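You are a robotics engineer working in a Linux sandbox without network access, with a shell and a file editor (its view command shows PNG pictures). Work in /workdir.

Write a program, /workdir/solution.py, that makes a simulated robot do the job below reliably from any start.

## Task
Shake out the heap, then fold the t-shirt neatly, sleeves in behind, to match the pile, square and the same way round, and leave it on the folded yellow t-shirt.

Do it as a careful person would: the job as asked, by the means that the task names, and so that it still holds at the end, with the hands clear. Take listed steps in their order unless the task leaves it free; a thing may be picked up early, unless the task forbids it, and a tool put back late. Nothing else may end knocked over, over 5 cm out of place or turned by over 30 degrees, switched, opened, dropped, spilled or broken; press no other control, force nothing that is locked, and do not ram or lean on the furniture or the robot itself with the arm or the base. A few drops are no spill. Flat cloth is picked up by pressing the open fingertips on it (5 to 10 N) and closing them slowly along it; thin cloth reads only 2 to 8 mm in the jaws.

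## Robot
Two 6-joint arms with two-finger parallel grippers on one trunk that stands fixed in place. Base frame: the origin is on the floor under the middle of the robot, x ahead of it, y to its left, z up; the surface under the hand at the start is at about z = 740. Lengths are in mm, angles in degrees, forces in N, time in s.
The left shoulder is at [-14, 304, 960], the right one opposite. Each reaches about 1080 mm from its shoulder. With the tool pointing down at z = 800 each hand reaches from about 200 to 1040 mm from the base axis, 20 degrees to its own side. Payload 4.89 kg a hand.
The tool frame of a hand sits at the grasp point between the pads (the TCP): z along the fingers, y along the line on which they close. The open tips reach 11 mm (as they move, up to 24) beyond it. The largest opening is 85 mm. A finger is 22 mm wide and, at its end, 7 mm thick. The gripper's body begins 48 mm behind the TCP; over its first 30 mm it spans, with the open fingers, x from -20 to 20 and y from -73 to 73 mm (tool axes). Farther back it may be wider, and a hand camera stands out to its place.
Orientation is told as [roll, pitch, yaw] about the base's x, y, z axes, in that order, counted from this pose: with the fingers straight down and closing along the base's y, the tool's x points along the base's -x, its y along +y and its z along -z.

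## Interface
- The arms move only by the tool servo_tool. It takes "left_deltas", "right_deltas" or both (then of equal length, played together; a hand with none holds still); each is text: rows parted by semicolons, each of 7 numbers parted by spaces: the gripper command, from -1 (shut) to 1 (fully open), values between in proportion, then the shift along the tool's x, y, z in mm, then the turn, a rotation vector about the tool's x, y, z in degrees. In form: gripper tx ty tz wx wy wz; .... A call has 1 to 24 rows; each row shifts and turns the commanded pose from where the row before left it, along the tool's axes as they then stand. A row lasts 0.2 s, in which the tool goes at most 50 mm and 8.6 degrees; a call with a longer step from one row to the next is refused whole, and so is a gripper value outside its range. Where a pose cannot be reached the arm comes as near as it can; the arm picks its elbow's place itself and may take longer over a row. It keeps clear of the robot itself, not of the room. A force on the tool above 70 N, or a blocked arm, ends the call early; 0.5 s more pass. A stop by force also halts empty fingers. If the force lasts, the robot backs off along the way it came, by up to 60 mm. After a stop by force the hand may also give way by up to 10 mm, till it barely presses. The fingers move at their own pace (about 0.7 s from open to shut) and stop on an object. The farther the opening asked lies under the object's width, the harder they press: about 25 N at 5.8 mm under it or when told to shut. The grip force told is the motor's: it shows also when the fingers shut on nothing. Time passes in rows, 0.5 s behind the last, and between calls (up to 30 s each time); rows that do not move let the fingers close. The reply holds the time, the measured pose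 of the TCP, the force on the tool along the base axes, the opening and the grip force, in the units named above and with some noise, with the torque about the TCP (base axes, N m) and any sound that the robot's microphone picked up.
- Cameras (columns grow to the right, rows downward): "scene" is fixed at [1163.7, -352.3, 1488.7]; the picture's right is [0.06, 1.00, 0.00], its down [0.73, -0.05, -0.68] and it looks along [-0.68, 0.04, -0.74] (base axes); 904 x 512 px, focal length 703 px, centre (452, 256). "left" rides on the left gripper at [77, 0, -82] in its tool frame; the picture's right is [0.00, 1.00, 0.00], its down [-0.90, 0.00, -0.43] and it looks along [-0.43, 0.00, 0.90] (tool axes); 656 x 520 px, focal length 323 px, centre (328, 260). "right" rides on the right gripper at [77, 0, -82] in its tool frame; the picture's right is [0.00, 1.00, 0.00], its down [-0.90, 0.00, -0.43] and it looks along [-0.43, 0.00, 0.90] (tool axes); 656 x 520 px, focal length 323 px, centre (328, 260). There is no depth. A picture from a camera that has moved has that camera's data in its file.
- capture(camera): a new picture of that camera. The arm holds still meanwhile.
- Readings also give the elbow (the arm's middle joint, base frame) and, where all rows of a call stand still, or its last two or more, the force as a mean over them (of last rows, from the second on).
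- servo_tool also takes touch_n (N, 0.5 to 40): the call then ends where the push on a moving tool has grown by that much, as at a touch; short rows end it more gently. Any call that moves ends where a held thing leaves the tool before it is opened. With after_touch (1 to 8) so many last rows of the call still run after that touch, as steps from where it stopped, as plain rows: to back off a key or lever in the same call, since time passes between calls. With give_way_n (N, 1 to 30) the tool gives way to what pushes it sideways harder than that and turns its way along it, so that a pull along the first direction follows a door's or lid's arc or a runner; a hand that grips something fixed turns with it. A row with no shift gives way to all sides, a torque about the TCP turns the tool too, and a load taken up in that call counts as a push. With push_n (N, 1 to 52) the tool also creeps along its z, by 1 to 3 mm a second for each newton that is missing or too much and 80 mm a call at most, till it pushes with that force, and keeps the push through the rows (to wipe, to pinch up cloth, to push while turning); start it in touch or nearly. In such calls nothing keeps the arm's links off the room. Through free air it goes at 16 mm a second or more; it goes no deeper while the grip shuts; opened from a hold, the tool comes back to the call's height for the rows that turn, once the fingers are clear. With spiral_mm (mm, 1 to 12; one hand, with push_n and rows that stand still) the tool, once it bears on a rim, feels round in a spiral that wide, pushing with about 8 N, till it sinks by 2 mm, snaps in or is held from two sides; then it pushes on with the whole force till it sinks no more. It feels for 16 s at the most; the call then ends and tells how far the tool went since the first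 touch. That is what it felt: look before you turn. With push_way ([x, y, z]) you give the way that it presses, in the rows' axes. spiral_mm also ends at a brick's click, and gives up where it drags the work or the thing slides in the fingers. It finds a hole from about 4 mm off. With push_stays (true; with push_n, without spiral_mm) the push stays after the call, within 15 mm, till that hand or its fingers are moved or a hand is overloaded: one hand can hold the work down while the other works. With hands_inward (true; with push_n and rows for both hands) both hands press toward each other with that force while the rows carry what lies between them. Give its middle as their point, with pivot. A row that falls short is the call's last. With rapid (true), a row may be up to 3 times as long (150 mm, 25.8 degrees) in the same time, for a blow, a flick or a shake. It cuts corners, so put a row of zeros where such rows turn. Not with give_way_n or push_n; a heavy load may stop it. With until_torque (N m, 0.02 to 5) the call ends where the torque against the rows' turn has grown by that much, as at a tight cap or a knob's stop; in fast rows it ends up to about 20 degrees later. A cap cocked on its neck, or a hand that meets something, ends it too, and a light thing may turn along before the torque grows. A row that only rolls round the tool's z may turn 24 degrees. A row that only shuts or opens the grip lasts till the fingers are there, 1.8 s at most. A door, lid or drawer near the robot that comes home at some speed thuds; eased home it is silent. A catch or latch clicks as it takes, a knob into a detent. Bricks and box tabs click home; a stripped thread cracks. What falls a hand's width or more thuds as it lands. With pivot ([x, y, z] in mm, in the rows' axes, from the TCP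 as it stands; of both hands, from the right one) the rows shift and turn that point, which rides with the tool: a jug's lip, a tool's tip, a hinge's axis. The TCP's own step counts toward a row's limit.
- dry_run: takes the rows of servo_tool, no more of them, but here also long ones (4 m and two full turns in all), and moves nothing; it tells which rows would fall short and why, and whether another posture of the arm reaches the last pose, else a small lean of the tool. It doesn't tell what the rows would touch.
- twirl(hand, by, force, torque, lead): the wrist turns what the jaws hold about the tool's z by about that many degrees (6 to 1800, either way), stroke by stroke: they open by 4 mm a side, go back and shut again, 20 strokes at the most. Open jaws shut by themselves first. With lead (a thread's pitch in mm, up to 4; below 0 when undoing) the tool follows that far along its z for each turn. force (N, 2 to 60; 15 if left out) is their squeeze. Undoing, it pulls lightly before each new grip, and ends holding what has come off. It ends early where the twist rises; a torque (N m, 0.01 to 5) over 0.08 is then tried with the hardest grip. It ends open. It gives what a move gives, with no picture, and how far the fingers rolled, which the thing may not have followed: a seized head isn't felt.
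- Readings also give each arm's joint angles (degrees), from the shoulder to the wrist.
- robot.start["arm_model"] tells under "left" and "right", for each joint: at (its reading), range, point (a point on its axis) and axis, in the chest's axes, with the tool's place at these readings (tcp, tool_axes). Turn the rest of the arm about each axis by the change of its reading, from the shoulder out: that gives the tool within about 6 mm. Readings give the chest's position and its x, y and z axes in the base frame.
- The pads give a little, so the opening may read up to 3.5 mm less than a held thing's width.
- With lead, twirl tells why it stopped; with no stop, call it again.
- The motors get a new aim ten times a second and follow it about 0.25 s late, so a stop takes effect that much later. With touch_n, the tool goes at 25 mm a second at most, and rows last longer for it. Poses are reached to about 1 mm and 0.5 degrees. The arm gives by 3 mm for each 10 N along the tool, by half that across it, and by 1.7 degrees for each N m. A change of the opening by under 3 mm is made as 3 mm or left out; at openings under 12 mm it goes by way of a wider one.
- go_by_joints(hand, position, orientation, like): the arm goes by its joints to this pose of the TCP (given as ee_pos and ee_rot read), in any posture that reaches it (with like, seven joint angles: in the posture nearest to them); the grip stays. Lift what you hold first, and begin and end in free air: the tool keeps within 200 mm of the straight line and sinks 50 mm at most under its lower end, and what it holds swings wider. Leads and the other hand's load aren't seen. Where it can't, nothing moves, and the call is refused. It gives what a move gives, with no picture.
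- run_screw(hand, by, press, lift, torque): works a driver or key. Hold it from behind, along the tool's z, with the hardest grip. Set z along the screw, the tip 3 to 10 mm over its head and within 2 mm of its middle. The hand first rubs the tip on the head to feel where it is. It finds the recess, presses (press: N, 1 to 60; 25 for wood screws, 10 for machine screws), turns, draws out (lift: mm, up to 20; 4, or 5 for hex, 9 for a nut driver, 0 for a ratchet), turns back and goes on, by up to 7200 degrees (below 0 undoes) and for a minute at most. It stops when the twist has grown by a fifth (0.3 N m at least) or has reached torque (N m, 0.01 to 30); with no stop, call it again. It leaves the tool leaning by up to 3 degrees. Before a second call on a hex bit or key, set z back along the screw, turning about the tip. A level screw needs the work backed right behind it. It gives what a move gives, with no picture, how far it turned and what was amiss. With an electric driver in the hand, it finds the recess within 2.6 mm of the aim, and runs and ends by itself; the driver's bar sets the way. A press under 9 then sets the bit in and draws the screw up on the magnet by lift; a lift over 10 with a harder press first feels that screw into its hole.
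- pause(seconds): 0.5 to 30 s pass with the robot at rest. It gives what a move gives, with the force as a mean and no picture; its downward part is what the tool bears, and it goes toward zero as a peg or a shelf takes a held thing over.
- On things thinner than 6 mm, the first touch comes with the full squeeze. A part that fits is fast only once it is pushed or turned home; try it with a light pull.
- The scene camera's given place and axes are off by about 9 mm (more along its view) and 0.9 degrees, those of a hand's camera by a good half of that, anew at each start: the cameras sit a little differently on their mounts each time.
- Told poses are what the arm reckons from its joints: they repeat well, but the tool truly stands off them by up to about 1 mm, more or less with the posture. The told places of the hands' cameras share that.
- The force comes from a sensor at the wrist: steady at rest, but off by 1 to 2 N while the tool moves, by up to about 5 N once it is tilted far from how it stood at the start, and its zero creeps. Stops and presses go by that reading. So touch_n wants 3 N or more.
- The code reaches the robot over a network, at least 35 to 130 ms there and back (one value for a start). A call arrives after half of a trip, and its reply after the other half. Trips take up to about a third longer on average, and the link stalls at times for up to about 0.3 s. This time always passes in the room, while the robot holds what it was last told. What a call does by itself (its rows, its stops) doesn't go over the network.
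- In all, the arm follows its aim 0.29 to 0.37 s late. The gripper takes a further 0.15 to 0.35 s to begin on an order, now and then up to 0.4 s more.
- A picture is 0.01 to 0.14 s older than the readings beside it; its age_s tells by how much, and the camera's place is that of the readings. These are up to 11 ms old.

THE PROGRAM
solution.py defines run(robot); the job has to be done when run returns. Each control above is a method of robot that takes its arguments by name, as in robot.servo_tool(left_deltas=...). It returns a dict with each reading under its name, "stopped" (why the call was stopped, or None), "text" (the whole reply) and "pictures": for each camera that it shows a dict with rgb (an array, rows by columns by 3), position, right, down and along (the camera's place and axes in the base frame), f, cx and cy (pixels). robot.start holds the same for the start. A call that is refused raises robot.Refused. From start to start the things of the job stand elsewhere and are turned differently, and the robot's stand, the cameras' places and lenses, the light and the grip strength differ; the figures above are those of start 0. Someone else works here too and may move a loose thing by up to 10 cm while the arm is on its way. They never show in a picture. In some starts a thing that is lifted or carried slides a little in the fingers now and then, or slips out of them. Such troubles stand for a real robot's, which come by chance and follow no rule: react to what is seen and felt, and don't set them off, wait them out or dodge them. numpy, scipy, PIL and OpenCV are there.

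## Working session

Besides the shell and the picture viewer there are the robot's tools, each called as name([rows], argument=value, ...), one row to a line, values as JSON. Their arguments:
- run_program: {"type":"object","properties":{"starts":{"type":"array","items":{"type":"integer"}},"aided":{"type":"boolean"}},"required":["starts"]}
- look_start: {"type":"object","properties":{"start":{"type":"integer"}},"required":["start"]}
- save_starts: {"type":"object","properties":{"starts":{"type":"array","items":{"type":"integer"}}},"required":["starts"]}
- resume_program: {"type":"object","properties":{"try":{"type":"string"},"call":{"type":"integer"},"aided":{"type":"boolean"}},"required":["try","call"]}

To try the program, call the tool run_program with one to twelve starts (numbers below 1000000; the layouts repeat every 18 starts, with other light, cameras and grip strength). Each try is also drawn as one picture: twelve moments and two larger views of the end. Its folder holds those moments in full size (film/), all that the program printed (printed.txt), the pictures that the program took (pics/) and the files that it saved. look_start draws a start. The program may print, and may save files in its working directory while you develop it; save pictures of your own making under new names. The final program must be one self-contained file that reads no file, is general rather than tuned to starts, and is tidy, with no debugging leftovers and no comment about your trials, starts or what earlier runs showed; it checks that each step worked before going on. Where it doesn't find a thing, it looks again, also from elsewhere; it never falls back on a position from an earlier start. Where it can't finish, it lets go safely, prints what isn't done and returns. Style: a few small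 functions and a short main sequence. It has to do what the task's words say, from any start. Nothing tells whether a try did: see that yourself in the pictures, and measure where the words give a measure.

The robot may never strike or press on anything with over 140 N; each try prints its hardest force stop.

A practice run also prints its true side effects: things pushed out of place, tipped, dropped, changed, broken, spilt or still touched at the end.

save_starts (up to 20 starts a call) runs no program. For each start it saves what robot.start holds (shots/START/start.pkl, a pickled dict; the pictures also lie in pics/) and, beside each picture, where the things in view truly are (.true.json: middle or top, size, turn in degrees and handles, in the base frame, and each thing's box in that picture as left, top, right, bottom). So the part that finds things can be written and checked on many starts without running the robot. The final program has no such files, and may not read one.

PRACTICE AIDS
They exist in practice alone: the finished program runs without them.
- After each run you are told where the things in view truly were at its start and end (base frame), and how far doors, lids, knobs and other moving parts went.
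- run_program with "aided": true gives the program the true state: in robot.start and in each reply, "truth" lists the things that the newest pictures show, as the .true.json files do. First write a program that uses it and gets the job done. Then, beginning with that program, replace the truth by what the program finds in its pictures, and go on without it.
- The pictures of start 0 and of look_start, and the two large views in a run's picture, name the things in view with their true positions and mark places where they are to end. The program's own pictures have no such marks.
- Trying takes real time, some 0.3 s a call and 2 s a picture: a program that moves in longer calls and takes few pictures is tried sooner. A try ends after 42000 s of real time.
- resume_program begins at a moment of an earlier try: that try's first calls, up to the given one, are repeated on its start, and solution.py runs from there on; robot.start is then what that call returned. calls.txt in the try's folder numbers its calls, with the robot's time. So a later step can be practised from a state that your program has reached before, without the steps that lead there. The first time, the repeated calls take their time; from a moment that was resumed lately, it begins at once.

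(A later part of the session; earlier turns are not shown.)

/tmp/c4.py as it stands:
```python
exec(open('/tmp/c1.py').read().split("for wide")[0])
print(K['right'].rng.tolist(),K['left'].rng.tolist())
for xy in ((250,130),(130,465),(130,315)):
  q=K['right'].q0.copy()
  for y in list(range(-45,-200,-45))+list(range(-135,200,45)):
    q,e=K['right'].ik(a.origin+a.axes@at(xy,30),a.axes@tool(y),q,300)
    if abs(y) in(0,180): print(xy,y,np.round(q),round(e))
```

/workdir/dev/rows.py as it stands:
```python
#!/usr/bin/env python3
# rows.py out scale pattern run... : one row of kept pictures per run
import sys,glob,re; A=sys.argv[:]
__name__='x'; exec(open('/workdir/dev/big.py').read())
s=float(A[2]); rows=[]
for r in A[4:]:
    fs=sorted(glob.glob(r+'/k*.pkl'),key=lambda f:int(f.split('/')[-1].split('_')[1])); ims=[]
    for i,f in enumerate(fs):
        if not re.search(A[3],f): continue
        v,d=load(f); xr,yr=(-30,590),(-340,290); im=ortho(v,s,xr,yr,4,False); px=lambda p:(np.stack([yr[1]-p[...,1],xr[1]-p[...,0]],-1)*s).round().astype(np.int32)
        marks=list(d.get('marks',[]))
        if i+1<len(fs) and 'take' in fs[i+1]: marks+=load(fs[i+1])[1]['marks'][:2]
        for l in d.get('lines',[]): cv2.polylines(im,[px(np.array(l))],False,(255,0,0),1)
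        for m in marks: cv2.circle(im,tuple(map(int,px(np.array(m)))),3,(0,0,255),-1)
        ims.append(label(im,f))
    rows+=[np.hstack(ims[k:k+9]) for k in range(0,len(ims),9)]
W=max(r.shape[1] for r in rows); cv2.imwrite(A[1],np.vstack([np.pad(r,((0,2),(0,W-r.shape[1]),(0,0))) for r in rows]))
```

View /workdir/dev/v.png

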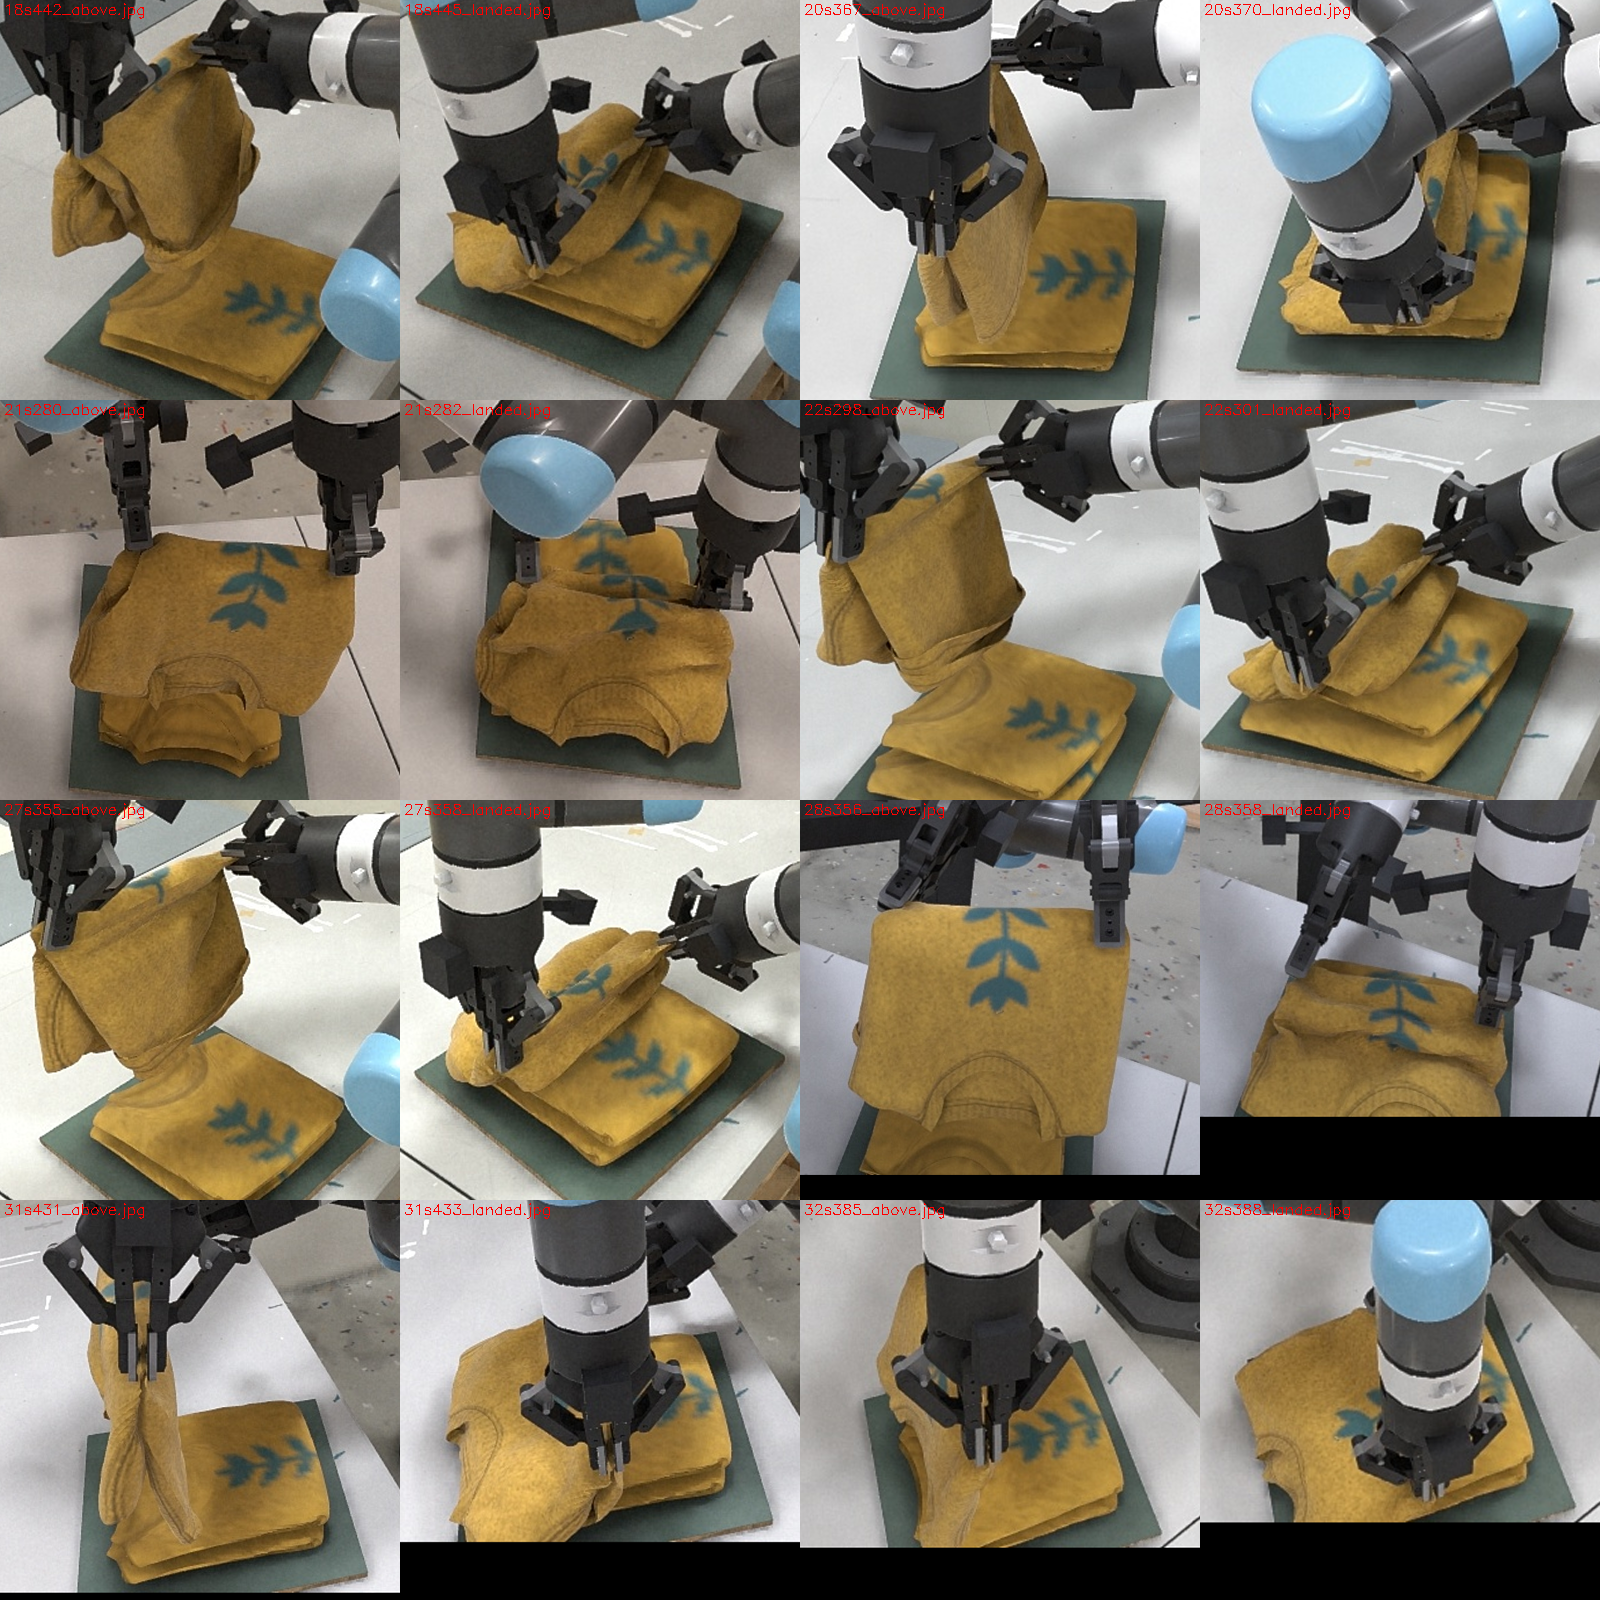

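```bash
cd /workdir && python3 dev/rows.py dev/v.png 0.24 "spread|take" runs/019_start*; grep -v TRUE runs/019_start22/log.txt | sed -n '/t=97/,/t=124/p' | cut -c1-170; cat /tmp/c1.py | head -20; python3 /tmp/c4.py; cat dev/x0.py
```

```text
look spread    #54 t=97.7 wall=683 | l [-130.  201.  261.] F[1.4 1.3 0.8] w85.3 | r [301. -86. 481.] F[-0.6  0.  -0.7] w85.3
SHIRT A96 hem0.0 side0.0 top1.00 UP628  NECK 
   #59 servo_tool ['hooked', 'pinch', 'hooked'] rows 2 took 3.7  
pinched        #59 t=106.7 wall=750 | l [142. 228.  37.] F[1.5 0.5 1.1] w2.0 | r [ 287. -205.   26.] F[1.6 0.7 9.2] w4.1
taut 526       #62 t=115.7 wall=856 | l [ 24.  41. 430.] F[3.5 0.  1.5] w2.0 | r [ 489. -207.  431.] F[-1.3  1.1 -0.2] w3.5
lay ((-10, -80), (92, 195), 355)
look spread    #68 t=124.5 wall=921 | l [-129.  199.  259.] F[1.4 1.5 0.6] w85.3 | r [302. -90. 481.] F[-0.4  0.  -0.1] w85.3
exec(open('/workdir/dev/fake.py').read().split("if __name__")[0])
g={}; exec(open('/workdir/dev/core.py').read(),g); globals().update({k:v for k,v in g.items() if k not in('K','DOWN')})
f=Fake(0); a=Arms(f); a.axes=turn_z(-45.); a.origin=a.axes@np.array([587.,0,741])
def cl(L,line,span,z,yawr=0):
    L=np.array(L,float); R=L+way(line)*span; q={}
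    for h,p,y in(('left',L,None),('right',R,yawr)):
        P,Rt=a.pose(h,at(p,z),y); q[h],e=K[h].ik(a.origin+a.axes@P,a.axes@Rt,np.array({'left':[-10,60,60,150,90,0],'right':[-45,0,100,160,90,0]}[h],float),200)
        if e>3: return 'X'+h[0]
    return '%.0f'%clearance(q['left'],q['right'])
for wide in (True,):
  a.wide=wide
  for z in (425,35):
    for L in ((40,-190),(40,-170),(20,-190),(30,-165),(50,-150),(60,-130)):
        print(z,L,[ (line,cl(L,line,307,z)) for line in (-20,-16,-12,-8,-4,0)])
for wide in (True,False):
  a.wide=wide
  for L in ((100,-100),(115,-70),(127,-50),(135,-20),(150,0),(170,170),(190,170)):
    print(wide,L,[(z,cl(L,-8,140,z,-8)) for z in (35,100,160)])
[[-170.0, 170.0], [-95.0, 112.0], [2.0, 164.0], [-66.0, 273.0], [-170.0, 170.0], [-175.0, 175.0]] [[-170.0, 170.0], [-95.0, 112.0], [2.0, 164.0], [-66.0, 273.0], [-170.0, 170.0], [-175.0, 175.0]]
(250, 130) -180 [-20.  36. 102. 138.  90. 175.] 106
(250, 130) 0 [-20.  36. 102. 138.  90.  25.] 0
(250, 130) 180 [ -20.   36.  102.  138.   90. -155.] 0
(130, 465) -180 [  8.  56.  61. 118.  90. 175.] 202
(130, 465) 0 [  8.  56.  61. 118.  90.  53.] 0
(130, 465) 180 [   8.   56.   61.  118.   90. -127.] 0
(130, 315) -180 [  0.  41.  91. 133.  90. 175.] 175
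(130, 315) 0 [  0.  41.  91. 133.  90.  45.] 0
(130, 315) 180 [   0.   41.   91.  133.   90. -135.] 0
def lane(robot):
    p=robot.start['pictures']['scene']['position']
    return min(KEYS.items(), key=lambda k: abs(k[0][0]-p[0])+abs(k[0][1]-p[1]))[1]
def T(b):
    for t in b.last.get('truth', []):
        if 'printed' in t['name']: return t
def G(w): return w/42.5-1
def pinch(b,xy,yaw,w=45,z0=800,f=6):
    b.go({'right':([*xy,z0+70],down(yaw),G(w))},{'right':([*xy,z0],)})
    b.move('right',[*xy,752],step=10,touch_n=f); b.say('touch')
    b.go(*[{'right':(None,None,G(x))} for x in (w*.6,w*.3,0,0)]); b.say('pinched')
def shake(b,h='right',amp=90,n=2):
    p=b.pos(h); ways=[]
    for i in range(n): ways+=[{h:(p-[0,0,amp],)},{h:(p,)}]
    b.go(*ways,step=140,rapid=True); b.say('shaken')
```

View /workdir/dev/v.png

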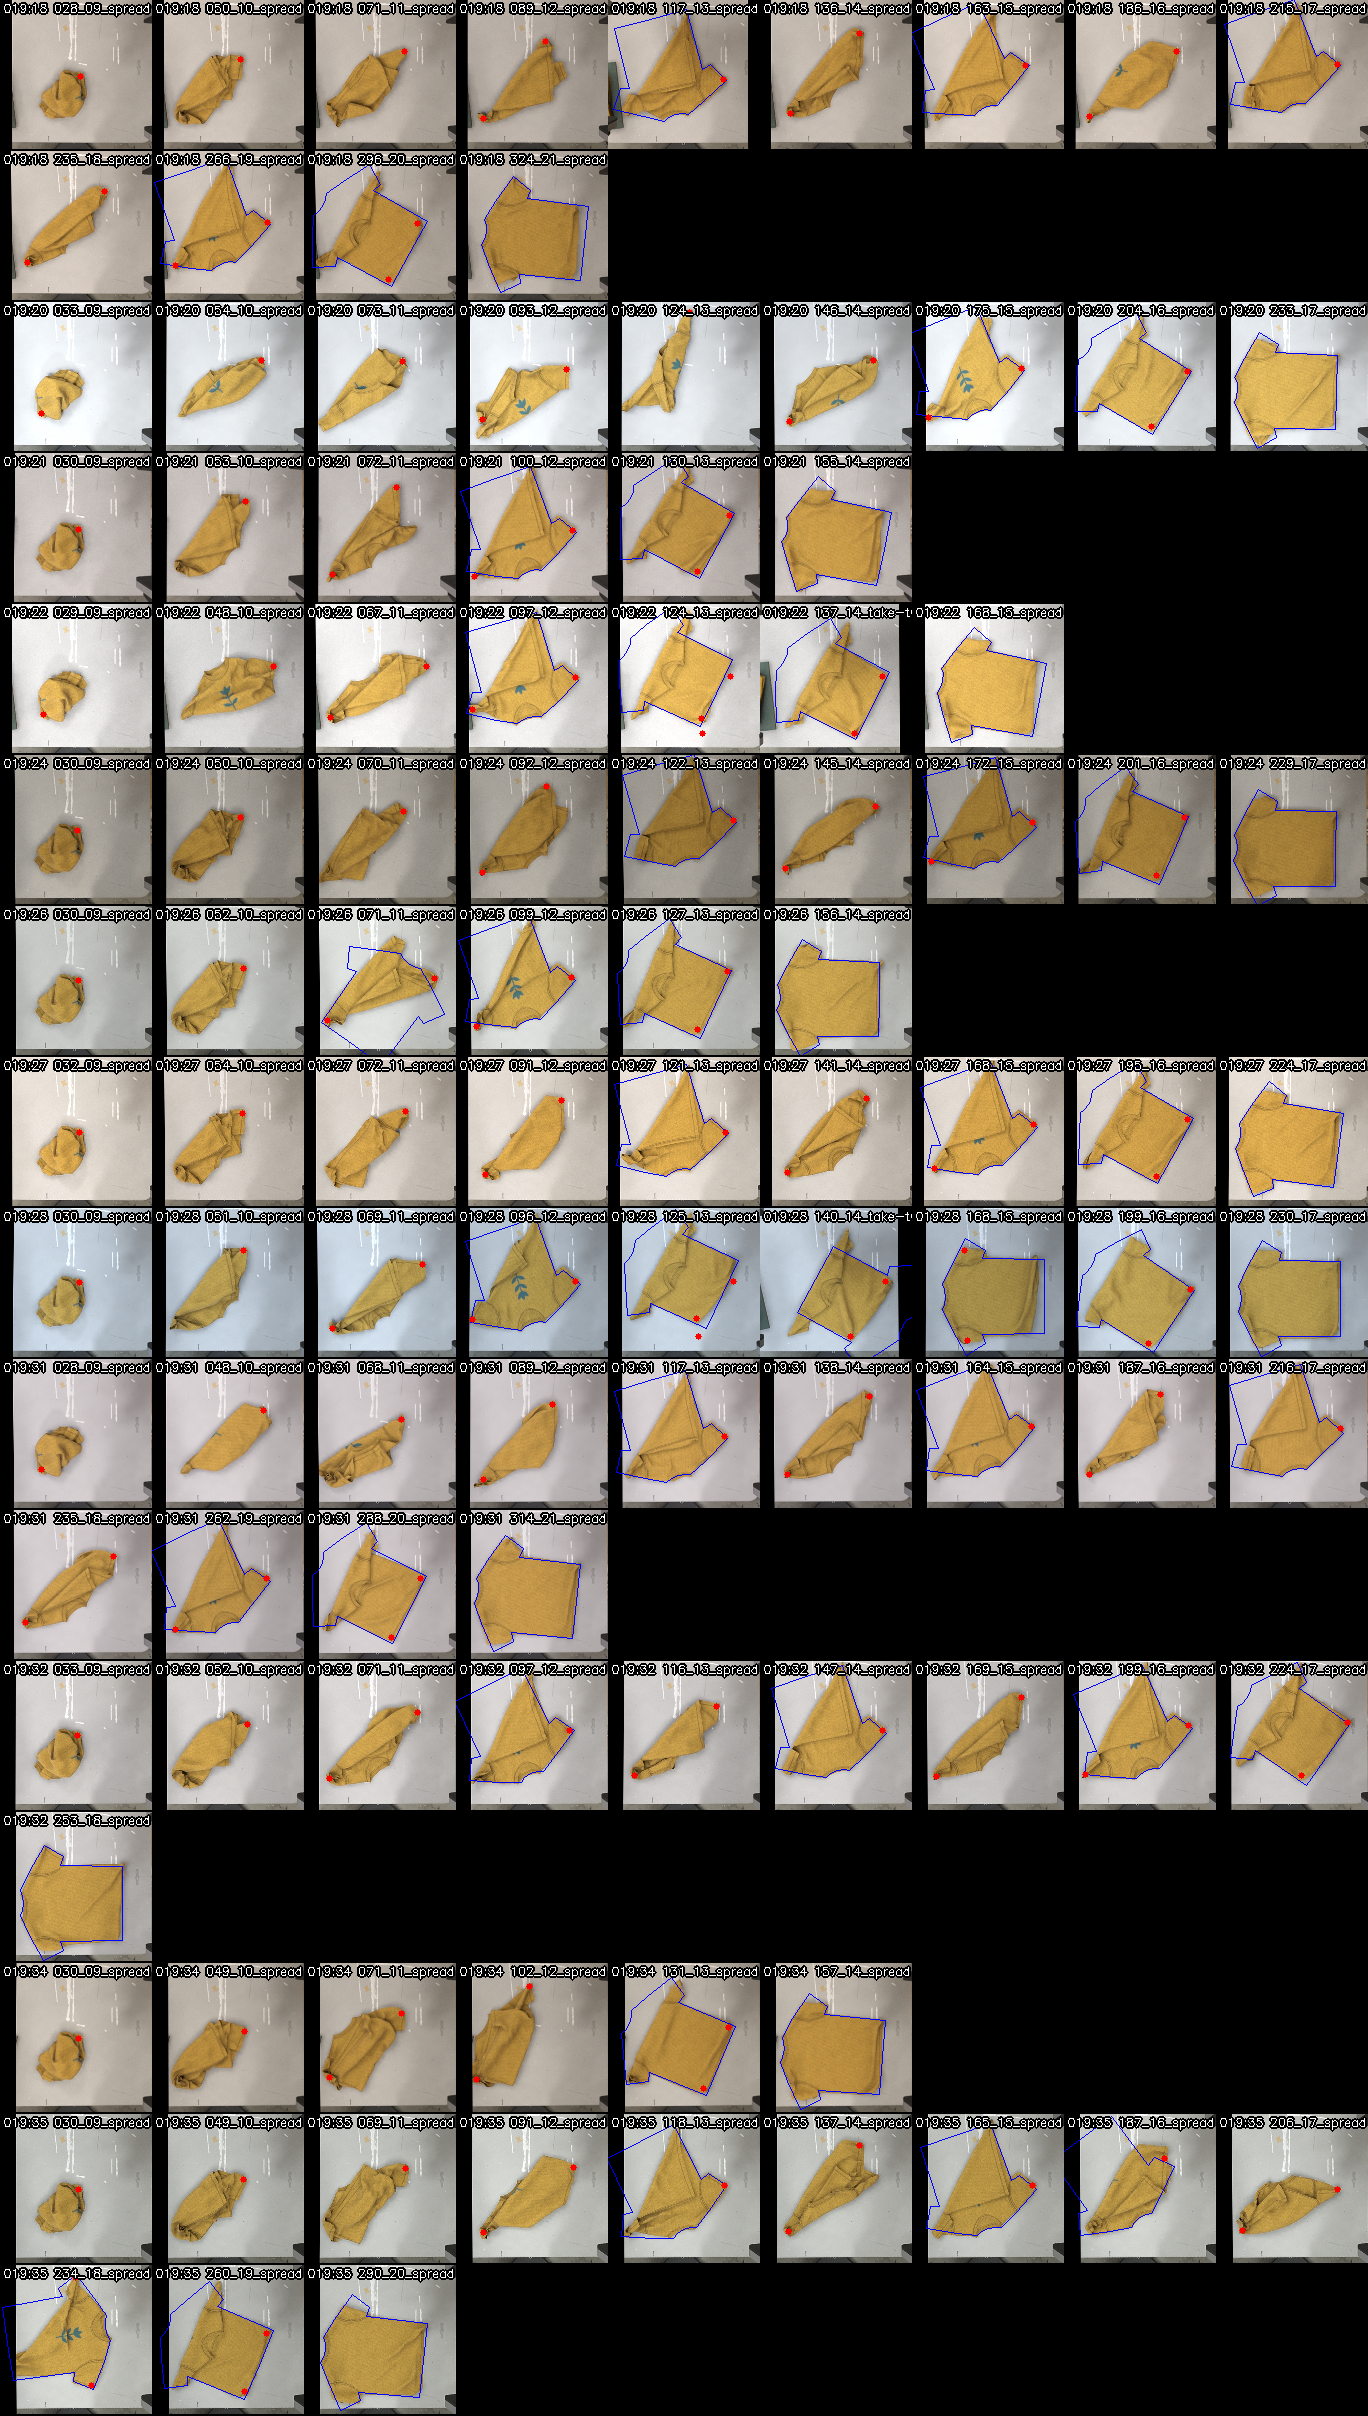

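```bash
cd /workdir && wc -l src/*.py && cat src/a_core.py
```

```text
  304 src/a_core.py
  133 src/b_shirt.py
  118 src/c_look.py
  217 src/d_spread.py
  211 src/e_fold.py
  983 total
"""Shake out the t-shirt, fold it like those on the pile and lay it on top of them."""
import cv2
import numpy as np
from scipy import ndimage
from scipy.optimize import least_squares
from scipy.spatial.transform import Rotation


class Trouble(Exception):
    """A step did not work."""


class Missed(Trouble):
    """A pinch came up empty; the cloth lies much as it did."""


# ---------------------------------------------------------------- geometry
UP = np.array([0.0, 0.0, 1.0])
DOWN = np.diag([-1.0, 1.0, -1.0])


def unit(v):
    v = np.asarray(v, float)
    return v / max(np.linalg.norm(v), 1e-9)


def heading(v):
    return float(np.degrees(np.arctan2(v[1], v[0])))


def way(angle):
    return np.array([np.cos(np.radians(angle)), np.sin(np.radians(angle))])


def wrap(angle, period=360.0):
    return (angle + period / 2) % period - period / 2


def at(xy, z):
    return np.array([xy[0], xy[1], z], float)


def turn_z(angle):
    return Rotation.from_euler("z", angle, degrees=True).as_matrix()


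def swing(tilt, toward):
    """The turn that swings what points down toward this heading."""
    return Rotation.from_rotvec(tilt * at(way(toward - 90), 0), degrees=True).as_matrix()


def tool(yaw, tilt=0.0, toward=None):
    """Fingers down and turned by yaw, then their tips swung by tilt toward a heading."""
    return swing(tilt, yaw if toward is None else toward) @ turn_z(yaw) @ DOWN


def yaw_of(rotation):
    return wrap(heading(rotation[:, 1]) - 90)


def spin_between(start, end):
    """The turn from one rotation of the tool to another, the way round that the wrist can go."""
    spin = Rotation.from_matrix(start.T @ end).as_rotvec(degrees=True)
    change = yaw_of(end) - yaw_of(start)
    return spin - 360 * unit(spin) if abs(change) > 120 and change * (start @ spin)[2] < 0 else spin


def extent(points, axis, band, step=10.0):
    """The usual least and greatest coordinate of an outline along one axis, over a band of the other."""
    cuts = [points[abs(points[:, 1 - axis] - c) <= step / 2, axis] for c in np.arange(band[0], band[1] + 1, step)]
    ends = [(cut.min(), cut.max()) for cut in cuts if len(cut)]
    return np.median(ends, axis=0) if ends else np.zeros(2)


# ---------------------------------------------------------------- the robot
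HANDS = ("left", "right")
OPEN, SHUT = 85.0, 0.0
ARM_BASE = {"left": (60.0, 420.0, 0.0), "right": (60.0, -420.0, 0.0)}
ARM_SPAN = {"left": 798.0, "right": 750.0}
WRIST_SIDE = {"left": 127.0, "right": -127.0}
WRIST_OUT, WRIST_DROP = 100.0, 242.0
SURFACE = 740.0


def tip_reach(opening):
    """How far the fingertips stand beyond the TCP at this opening."""
    return 57.15 * np.sqrt(1 - ((opening / 2 - 5.1) / 57.15) ** 2) - 32.6


def as_text(rows):
    return "; ".join(" ".join("%.3f" % x for x in row) for row in rows)


class View:
    """A picture with its camera's pose."""

    def __init__(self, rgb, origin, axes, f, centre):
        self.rgb, self.origin, self.axes, self.f, self.centre = rgb, origin, axes, f, centre

    def project(self, points):
        local = (np.asarray(points, float) - self.origin) @ self.axes
        return self.centre + self.f * local[..., :2] / np.maximum(local[..., 2:], 1.0)

    def sample(self, image, grid, z, outside=0.0):
        """The values that an image of this view has on a grid of places at height z."""
        pixels = self.project(np.dstack([grid, np.full(grid.shape[:2], z)])).astype(np.float32)
        return cv2.remap(image.astype(np.float32), pixels[..., 0], pixels[..., 1], cv2.INTER_LINEAR, borderValue=outside)


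class Arms:
    """The robot in the table's frame: x from its near edge inward, y to the left, z up from its top."""

    def __init__(self, robot):
        self.robot, self.state = robot, dict(robot.start)
        self.origin, self.axes = SURFACE * UP, np.eye(3)
        self.opening = {h: OPEN for h in HANDS}
        self.lens_shift = np.zeros(3)  # the right camera's offset from its given place, in its own axes
        self.wide = True               # whether the left wrist keeps wide of the right shoulder

    def local(self, point):
        return (np.asarray(point, float) - self.origin) @ self.axes

    def pos(self, hand):
        return self.local(self.state[hand + "_ee_pos"])

    def rot(self, hand):
        return self.axes.T @ Rotation.from_euler("xyz", self.state[hand + "_ee_rot"], degrees=True).as_matrix() @ DOWN

    def yaw(self, hand):
        return yaw_of(self.rot(hand))

    def width(self, hand):
        return float(self.state[hand + "_grip_width"])

    def base(self, hand):
        return self.local(np.add(self.robot.start["chest position"], ARM_BASE[hand]))

    def look(self):
        picture = self.robot.capture(camera="right")["pictures"]["right"]
        axes = self.axes.T @ np.array([picture["right"], picture["down"], picture["along"]], float).T
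        return View(picture["rgb"], self.local(picture["position"]) + axes @ self.lens_shift, axes,
                    picture["f"], np.array([picture["cx"], picture["cy"]]) - 0.5)

    def rows(self, stops, step):
        """The rows of straight legs. A stop maps a hand to (position, rotation, opening), where None keeps what was;
        it may also give its own "step" in mm a row, or its least number of "rows"."""
        hands = [h for h in HANDS if any(h in stop for stop in stops)]
        now = {h: (self.pos(h), self.rot(h), self.opening[h]) for h in hands}
        rows = {h: [] for h in hands}
        for stop in stops:
            goal = {h: [old if new is None else new for new, old in zip((*stop.get(h, ()), None, None, None), now[h])]
                    for h in hands}
            shift = {h: goal[h][0] - now[h][0] for h in hands}
            spin = {h: spin_between(now[h][1], goal[h][1]) for h in hands}
            pace = stop.get("step", step)
            need = max(max(np.linalg.norm(shift[h]) / pace, np.linalg.norm(spin[h]) / max(8.0, pace / 6.0)) for h in hands)
            count = max(stop.get("rows", 1), int(np.ceil(need)))
            for h in hands:
                command = np.clip(2 * goal[h][2] / OPEN - 1, -1, 1)
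                for k in range(count):
                    axes = now[h][1] @ Rotation.from_rotvec(spin[h] * k / count, degrees=True).as_matrix()
                    rows[h].append((command, *(shift[h] @ axes / count), *(spin[h] / count)))
            now = goal
        return {h: np.array(rows[h]) for h in hands}

    def go(self, *stops, step=45.0, **options):
        """Play the legs; tells why the robot stopped early, if it did."""
        rows = self.rows(stops, step)
        every = np.vstack(list(rows.values()))
        if np.linalg.norm(every[:, 1:4], axis=1).max() > 49.9 or np.linalg.norm(every[:, 4:], axis=1).max() > 8.5:
            options["rapid"] = True
        for first in range(0, len(every) // len(rows), 24):
            part = {h: r[first:first + 24] for h, r in rows.items()}
            try:
                self.state.update(self.robot.servo_tool(**{h + "_deltas": as_text(r) for h, r in part.items()}, **options))
            except self.robot.Refused as refusal:
                return str(refusal)
            self.opening.update({h: (r[-1, 0] + 1) * OPEN / 2 for h, r in part.items()})
            if self.state["stopped"]:
                return self.state["stopped"]
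            if "out of reach" in self.state["text"]:
                return "a pose was out of reach"
        return None

    def must(self, *stops, **options):
        reason = self.go(*stops, **options)
        if reason:
            raise Trouble(reason)

    def can(self, *stops):
        """Would the arms get through these legs?"""
        rows = self.rows([{h: stop[h] for h in HANDS if h in stop} for stop in stops], 140.0)
        return "fall short" not in self.robot.dry_run(**{h + "_deltas": as_text(r[:24]) for h, r in rows.items()})["text"]

    def reaches(self, hand, point, rotation):
        """Is this pose within the arm's length?"""
        wrist = point - WRIST_DROP * rotation[:, 2] - self.base(hand)
        aside = np.arcsin(np.clip(WRIST_SIDE[hand] / np.linalg.norm(wrist[:2]), -1, 1))
        ahead = way(heading(wrist) + np.degrees(aside))
        link = WRIST_OUT * unit([-rotation[2, 2], rotation[:2, 2] @ ahead])
        return np.hypot(wrist[:2] @ ahead - link[0], wrist[2] - link[1]) <= ARM_SPAN[hand]

    def toward(self, hand, point):
        """The heading in which the fingers lean."""
        outward = heading(np.asarray(point)[:2] - self.base(hand)[:2])
        return outward - (np.interp(point[1], (-150, 0, 150), (30, 24, 0)) if hand == "left" and self.wide else 0)

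    def lean(self, hand, point, yaw=None):
        """The least tilt of the fingers with which the arm reaches this point."""
        toward = self.toward(hand, point)
        radius = np.linalg.norm(point[:2] - self.base(hand)[:2])
        least = np.interp(point[1], (-30, 100), (42, 24)) if hand == "left" else np.interp(radius, (280, 370), (-20, 0))
        most = np.interp(point[2], (20, 400), (54, 80))
        return next((tilt for tilt in np.arange(least, most, 2.0)
                     if self.reaches(hand, point, tool(toward if yaw is None else yaw, tilt, toward))), most)

    def pose(self, hand, point, yaw=None):
        toward = self.toward(hand, point)
        return point, tool(toward if yaw is None else yaw, self.lean(hand, point, yaw), toward)


# ---------------------------------------------------------------- seeing, on a map of the table
CELL = 2.0
MAP_CORNER = np.array([-80.0, -340.0])
MAP_POINTS = MAP_CORNER + CELL * np.stack(np.meshgrid(np.arange(385), np.arange(520), indexing="ij"), -1)


def to_cells(points):
    return (np.asarray(points, float) - MAP_CORNER) / CELL


def from_cells(cells):
    return np.asarray(cells, float) * CELL + MAP_CORNER


def values_at(field, points):
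    return ndimage.map_coordinates(field, to_cells(points).T, order=1, mode="nearest")


def colour_maps(view, z=4.0):
    """Map masks, at height z, of the yellow cloth, its teal print and the green board; the table counts as white."""
    image = cv2.GaussianBlur(view.rgb.astype(np.float32), (0, 0), 0.7) + 1
    light = image.min(-1)
    r, g, b = np.moveaxis(image / image[light >= np.percentile(light, 70)].mean(0), -1, 0)
    yellow = (b < 0.68 * g) & (g > 0.62 * r) & (g < 0.97 * r) & (r > 0.15)
    teal = (r < 0.79 * g) & (b > 0.70 * g) & (g > 0.25)
    green = (r < 0.92 * g) & (b > 0.80 * g) & (b < 1.03 * g) & (g > 0.22) & (g < 0.65)
    yellow, teal, green = (view.sample(mask, MAP_POINTS, z) > 0.5 for mask in (yellow, teal, green))
    cloth = ndimage.binary_closing(yellow | teal & ndimage.binary_closing(yellow, iterations=8), iterations=2)
    cloth = ndimage.binary_fill_holes(ndimage.binary_opening(cloth, iterations=2))
    return cloth, cloth & teal, ndimage.binary_opening(green & ~cloth, iterations=2)


def fill(polygon):
    mask = np.zeros(MAP_POINTS.shape[:2], np.uint8)
    cv2.fillPoly(mask, [np.round(to_cells(polygon)[:, ::-1]).astype(np.int32)], 1)
    return mask > 0


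def area(mask):
    return mask.sum() * CELL ** 2


def middle_of(mask):
    return MAP_POINTS[mask].mean(0)


def distance_from(mask):
    return CELL * ndimage.distance_transform_edt(~mask)


def blobs(mask, least_area):
    """The connected parts of a map mask, largest first."""
    labels = ndimage.label(mask)[0]
    sizes = np.bincount(labels.ravel())[1:] * CELL ** 2
    return [labels == k + 1 for k in np.argsort(-sizes) if sizes[k] >= least_area]


def outline(mask):
    contour = max(cv2.findContours(mask.astype(np.uint8), cv2.RETR_EXTERNAL, cv2.CHAIN_APPROX_NONE)[0], key=len)
    return from_cells(contour[:, 0, ::-1])


class Stack:
    """Folded cloth from above, as a rectangle: u runs across it and v toward the collar, from its centre."""

    def __init__(self, mask, printed, collar):
        self.mask, self.printed, edge = mask, printed & mask, outline(mask)
        angle = cv2.minAreaRect(edge.astype(np.float32))[2]
        self.ahead = way(heading(collar) + wrap(angle - heading(collar), 90))
        self.axes = np.array([(self.ahead[1], -self.ahead[0]), self.ahead])
        own = (edge - middle_of(mask)) @ self.axes.T
        limits = np.array([extent(own, 0, (-80, 70)), (extent(own, 1, (-60, 60))[0], own[:, 1].max())])
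        self.centre, self.size = middle_of(mask) + limits.mean(1) @ self.axes, np.ptp(limits, axis=1)
        self.edge = self.own(edge)

    def place(self, points):
        return self.centre + np.asarray(points) @ self.axes

    def own(self, points):
        return (points - self.centre) @ self.axes.T

    def sticks_out(self):
        return (abs(self.edge) - self.size / 2).max()
```

```bash
cd /workdir && cat src/b_shirt.py src/c_look.py
```

```text
# ---------------------------------------------------------------- the shirt's cut
# Half of its outline when flat: u across from the middle, v up from the hem; each edge has a name.
CUT = [((0, 0), "hem"), ((155, 0), "side"), ((159, 256), "sleeve"), ((195, 245), "sleeve"), ((243, 325), "arm"),
       ((132, 386), "top"), ((52, 425), "top"), ((30, 415), "top"), ((0, 411), None)]
HALF_BODY, LENGTH = 158.0, 425.0


def cut_samples(spacing=8.0):
    """Points along the flat outline, with their outward normals and the names of their edges."""
    points, normals, names = [], [], []
    for (start, name), (end, _) in zip(CUT, CUT[1:]):
        edge = np.subtract(end, start)
        count = int(round(np.linalg.norm(edge) / spacing))
        for side in (-1, 1):
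            points += [(start + edge * (k + 0.5) / count) * (side, 1) for k in range(count)]
            normals += [unit([edge[1] * side, -edge[0]])] * count
            names += [name] * count
    return np.array(points), np.array(normals), np.array(names)


CUT_POINTS, CUT_NORMALS, CUT_NAMES = cut_samples()
CUT_WEIGHTS = np.array([{"sleeve": 0.4, "arm": 0.6, "top": 1.5}.get(name, 1.0) for name in CUT_NAMES])
CUT_POLYGON = np.array([p for p, _ in CUT] + [(-u, v) for (u, v), _ in CUT[-2:0:-1]], float)
CUT_MIDDLE = np.array([0.0, 220.0])


class Shirt:
    """The cloth on the map, with the flat cut laid over it where their edges agree best;
    collar is the way in which the collar is expected, if any."""

    def __init__(self, mask, printed, collar=(0, 0)):
        self.mask, self.printed, self.edge, self.collar = mask, printed & mask, outline(mask), collar
        self.area, self.middle = area(mask), middle_of(mask)
        self.depth = cv2.GaussianBlur(distance_from(mask) - distance_from(~mask), (0, 0), 1.5)
        self.slope = np.gradient(self.depth, CELL)
        self.pose = max((self.refine(pose) for pose in self.guesses()), key=self.merit)
        own = self.own(self.edge)
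        self.neckline = own[(abs(own[:, 0]) < 72) & (own[:, 1] > CUT_MIDDLE[1])]

    @property
    def up(self):
        return way(self.pose[2] + 90)

    def place(self, points, pose=None):
        """From the cut's coordinates to the map."""
        pose = self.pose if pose is None else pose
        return (np.asarray(points, float) - CUT_MIDDLE) @ turn_z(pose[2])[:2, :2].T + pose[:2]

    def own(self, points):
        """From the map to the cut's coordinates."""
        return (np.asarray(points, float) - self.pose[:2]) @ turn_z(self.pose[2])[:2, :2] + CUT_MIDDLE

    def guesses(self, coarse=3, reach=55):
        """The few poses of the cut that match a coarse map best."""
        size = CELL * coarse
        cells = cv2.blur(self.mask.astype(np.float32), (coarse, coarse))[::coarse, ::coarse]
        kernel = np.zeros((2 * reach + 1,) * 2, np.float32)
        for sign in (-1, 1):
            spots = np.round((CUT_POINTS - CUT_MIDDLE + sign * 7 * CUT_NORMALS) / size).astype(int) + reach
            np.add.at(kernel, tuple(spots.T), -sign * CUT_WEIGHTS)
        inside = np.round((CUT_POLYGON - CUT_MIDDLE) / size + reach).astype(np.int32)[:, ::-1]
        kernel = cv2.GaussianBlur(kernel, (0, 0), 0.9) + cv2.fillPoly(np.zeros_like(kernel), [inside], 0.025)
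        found = []
        for angle in range(0, 360, 5):
            turned = cv2.warpAffine(kernel, cv2.getRotationMatrix2D((reach, reach), angle, 1.0), kernel.shape)
            _, score, _, (col, row) = cv2.minMaxLoc(cv2.filter2D(cells, -1, turned, borderType=cv2.BORDER_CONSTANT))
            found.append((score, (*from_cells([row * coarse, col * coarse]), angle)))
        peaks = [f for k, f in enumerate(found) if f[0] >= max(found[k - 1][0], found[(k + 1) % len(found)][0])]
        return [np.array(pose, float) for _, pose in sorted(peaks, reverse=True)[:5]]

    def misfit(self, pose):
        """Per sample of the cut: how far it lies outside the cloth's edge, and whether that edge runs its way."""
        gap, sx, sy = (values_at(field, self.place(CUT_POINTS, pose)) for field in (self.depth, *self.slope))
        normals = CUT_NORMALS @ turn_z(pose[2])[:2, :2].T
        return gap, sx * normals[:, 0] + sy * normals[:, 1] > 0.7 * np.hypot(sx, sy)

    def refine(self, pose):
        gap, parallel = self.misfit(pose)
        weights = CUT_WEIGHTS * (parallel & (abs(gap) < 25))
        return least_squares(lambda p: np.r_[weights * self.misfit(p)[0], 0.05 * (p - pose)], pose,
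                             loss="cauchy", f_scale=5.0, max_nfev=12).x

    def merit(self, pose):
        gap, parallel = self.misfit(pose)
        stray = area(self.mask & ~fill(self.place(CUT_POLYGON, pose)))
        return (CUT_WEIGHTS * parallel * np.exp(-(gap / 9) ** 2)).sum() - stray / 1000 + 25 * way(pose[2] + 90) @ self.collar

    def follow(self, marks, now, guess):
        """Move the cut till these points of it lie on the cloth's edge again; guess is a shift, perhaps with a turn."""
        def moved(change):
            return self.pose + np.pad(change, (0, 3 - len(change)))
        self.pose = moved(least_squares(lambda change: values_at(now.depth, self.place(marks, moved(change))), guess,
                                        loss="soft_l1", f_scale=3.0).x)

    def shows(self, name, within=11.0):
        """The share of this edge of the cut that is an edge of the cloth, on the worse side."""
        gap, parallel = self.misfit(self.pose)
        agrees = parallel & (abs(gap) < within)
        return min(agrees[(CUT_NAMES == name) & (CUT_POINTS[:, 0] * side > 0)].mean() for side in (-1, 1))

    def shows_hem(self):
        return self.area > 85000 and self.shows("hem", 16) >= 0.4 and self.shows("side", 16) >= 0.3

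    def shows_neck(self):
        return self.area > 115000 or self.area > 68000 and self.shows("top") >= 0.55

    def shows_front(self):
        """While the hem lies open, a turned-over collar may show a little of the print on the back."""
        return area(self.printed) > (250 if self.shows_hem() else 30)

    def lies_flat(self):
        own = self.own(self.edge)
        return (self.area > 118000 and self.shows("top", 14) >= 0.5 and np.ptp(extent(own, 1, (-25, 25))) > LENGTH - 42
                and np.ptp(extent(own, 0, (130, 220))) > 2 * HALF_BODY - 25)

    def farthest(self, point):
        return self.edge[np.argmax(np.linalg.norm(self.edge - point, axis=1))]

    def corner_near(self, point, outward):
        """The point of the outline, about here, that sticks out most this way."""
        beyond = np.maximum(np.linalg.norm(self.edge - point, axis=1) - 45, 0)
        return self.edge[np.argmax(self.edge @ outward - 2 * beyond)]

    def inward(self, tip):
        return unit(middle_of(self.mask & (np.linalg.norm(MAP_POINTS - tip, axis=-1) < 35)) - tip)

    def hem_corners(self):
        return [self.corner_near(p, unit(p - self.place((0, HALF_BODY)))) for p in self.place([(-HALF_BODY, 0), (HALF_BODY, 0)])]

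    def sleeve_tips(self):
        return [self.corner_near(self.place((side * 225, 320)), side * way(self.pose[2])) for side in (-1, 1)]


# ---------------------------------------------------------------- looking around
FAST = 100.0
RIM = 5.0  # the table's rounded edge
PARK = (np.array([-130.0, 200.0, 260.0]), tool(-10, 25), OPEN)
SEARCH = [(220, 300), (220, 450), (380, 200), (250, -100)]


def look_down(a, centre, height, yaw=None):
    """A picture by the right hand from straight above this place, with the left hand out of the way."""
    yaw = yaw or np.copysign(90.0, a.yaw("right"))
    spot, rotation = np.asarray(centre) + 62 * way(yaw), tool(yaw, -11)
    while not a.reaches("right", at(spot, height), rotation):
        spot, height = spot - 3 * unit(spot - a.base("right")[:2]), max(height - 10, 320)
    rise = {h: (a.pos(h) + UP * max(0, 110 - a.pos(h)[2]),) for h in HANDS}
    goal = {"right": (at(spot, height), rotation, OPEN), "left": PARK, "step": FAST}
    if a.go(rise, goal, step=50):
        a.must(goal)
    return a.look()


def feel(a, xy, start, lowest):
    """The height at which the right hand's fingertips touch something here."""
    rotation = a.pose("right", at(xy, start + 40), a.yaw("right"))[1]
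    behind = 6 * np.hypot(*rotation[2, :2]) * UP - tip_reach(SHUT) * rotation[:, 2]
    a.must({"right": (at(xy, start + 60) + behind, rotation, SHUT), "step": FAST}, {"right": (at(xy, start) + behind,), "step": 30})
    if not a.go({"right": (at(xy, lowest) + behind,)}, step=5, touch_n=4):
        raise Trouble("the fingers felt no surface")
    level = (a.pos("right") - behind)[2]
    a.must({"right": (at(xy, start + 60) + behind, None, OPEN)})
    return level


def table_edge(view, angles, offsets, blur):
    """The line beyond which the view turns light: the length of it that shows, its normal's heading, its distance."""
    shade = np.log(cv2.GaussianBlur(view.rgb.min(-1).astype(np.float32), (0, 0), 1.0) + 10)
    along, found = np.arange(-700, 700, 10.0), []
    for angle in angles:
        grid = offsets[:, None, None] * way(angle) + along[:, None] * way(angle + 90)
        near, far = (view.sample(shade, grid + side * blur * way(angle), 0, np.nan) for side in (-1, 1))
        length = 10 * np.clip(np.nan_to_num(far - near) / 0.3, -1, 1).sum(1)
        found.append((length.max(), angle, offsets[length.argmax()]))
    return max(found)


def set_frame(a, angle, offset):
    corner = a.origin + a.axes @ at((offset + RIM) * way(angle), 0)
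    a.axes = a.axes @ turn_z(angle)
    a.origin = a.axes @ (corner @ a.axes * (1, 0, 1))


def centre_lens(a, centre):
    """Two pictures from one place, half a turn apart, show how far the camera is off on its mount."""
    views = [look_down(a, centre, 420, yaw) for yaw in (-90, 90)]
    near = np.linalg.norm(MAP_POINTS - centre, axis=-1) < 200
    parts = [blobs(colour_maps(view, 20)[0] & near, 3000) for view in views]
    if all(parts):
        error = (middle_of(parts[1][0]) - middle_of(parts[0][0])) / 2
        if np.linalg.norm(error) < 20:
            a.lens_shift = a.lens_shift - at(error, 0) @ views[1].axes


def find_table(a):
    """Lay the frame along the table's near edge and on its top."""
    for yaw in (0, -45, 45):
        a.must({"right": (at(a.pos("right"), max(a.pos("right")[2], 340)), tool(yaw))})
        length, angle, offset = table_edge(a.look(), np.arange(-80, 80, 1.0), np.arange(300, 800, 4.0), 6)
        if length > 200:
            break
    else:
        raise Trouble("the table's edge is not in view")
    set_frame(a, angle, offset)
    parts = blobs(colour_maps(a.look(), 20)[0], 3000)
    centre_lens(a, min(map(middle_of, parts), key=lambda p: abs(p[1]), default=np.array([220.0, 0.0])))
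    view = a.look()
    cloth, _, board = colour_maps(view)
    bare = MAP_POINTS[(distance_from(cloth | board) > 70) & (MAP_POINTS[..., 0] > 150)]
    set_frame(a, *table_edge(view, np.arange(-3, 3, 0.1), np.arange(-30, 30, 1.0), 1)[1:])
    a.origin = a.origin + UP * feel(a, bare[np.argmin(np.linalg.norm(bare - (300, 0), axis=1))], 30, -30)


def see_pile(a, places, top):
    """The folded cloth on the green board; its collar lies opposite the print."""
    places = [np.array(place, float) for place in places]
    for _ in range(len(places) + 3):
        cloth, printed, board = colour_maps(look_down(a, places[0], 400, -90), top - 10)
        parts = [part for part in blobs(cloth, 8000) if area(board & (distance_from(part) < 20)) > 1500]
        if not parts:
            places = places[1:] + places[:1]
        elif np.linalg.norm(middle_of(parts[0]) - places[0]) > 30:
            places.insert(0, middle_of(parts[0]))
        else:
            printed &= parts[0]
            pile = Stack(parts[0], printed, middle_of(parts[0]) - middle_of(printed) if printed.any() else (1, 0))
            pile.top = top
            return pile
    raise Trouble("the pile is not in view")


def find_pile(a):
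    pile = see_pile(a, SEARCH, 50)
    return see_pile(a, [pile.centre], feel(a, pile.centre, 110, 0))


def see_shirt(a, pile, centre=(300, -25), height=480, collar=(0, 0)):
    """The cloth that lies on the table beside the pile."""
    for place, z in ((centre, height), ((200, 100), 480), ((400, -150), 480)):
        cloth, printed, _ = colour_maps(look_down(a, place, z))
        parts = blobs(cloth & beside(pile), 3000)
        if parts:
            return Shirt(parts[0], printed, collar)
    raise Trouble("the t-shirt is not on the table")


def beside(pile):
    """The map without the pile and what it hides."""
    return (distance_from(pile.mask) > 16) & (MAP_POINTS[..., 1] < pile.centre[1] - 70)
```

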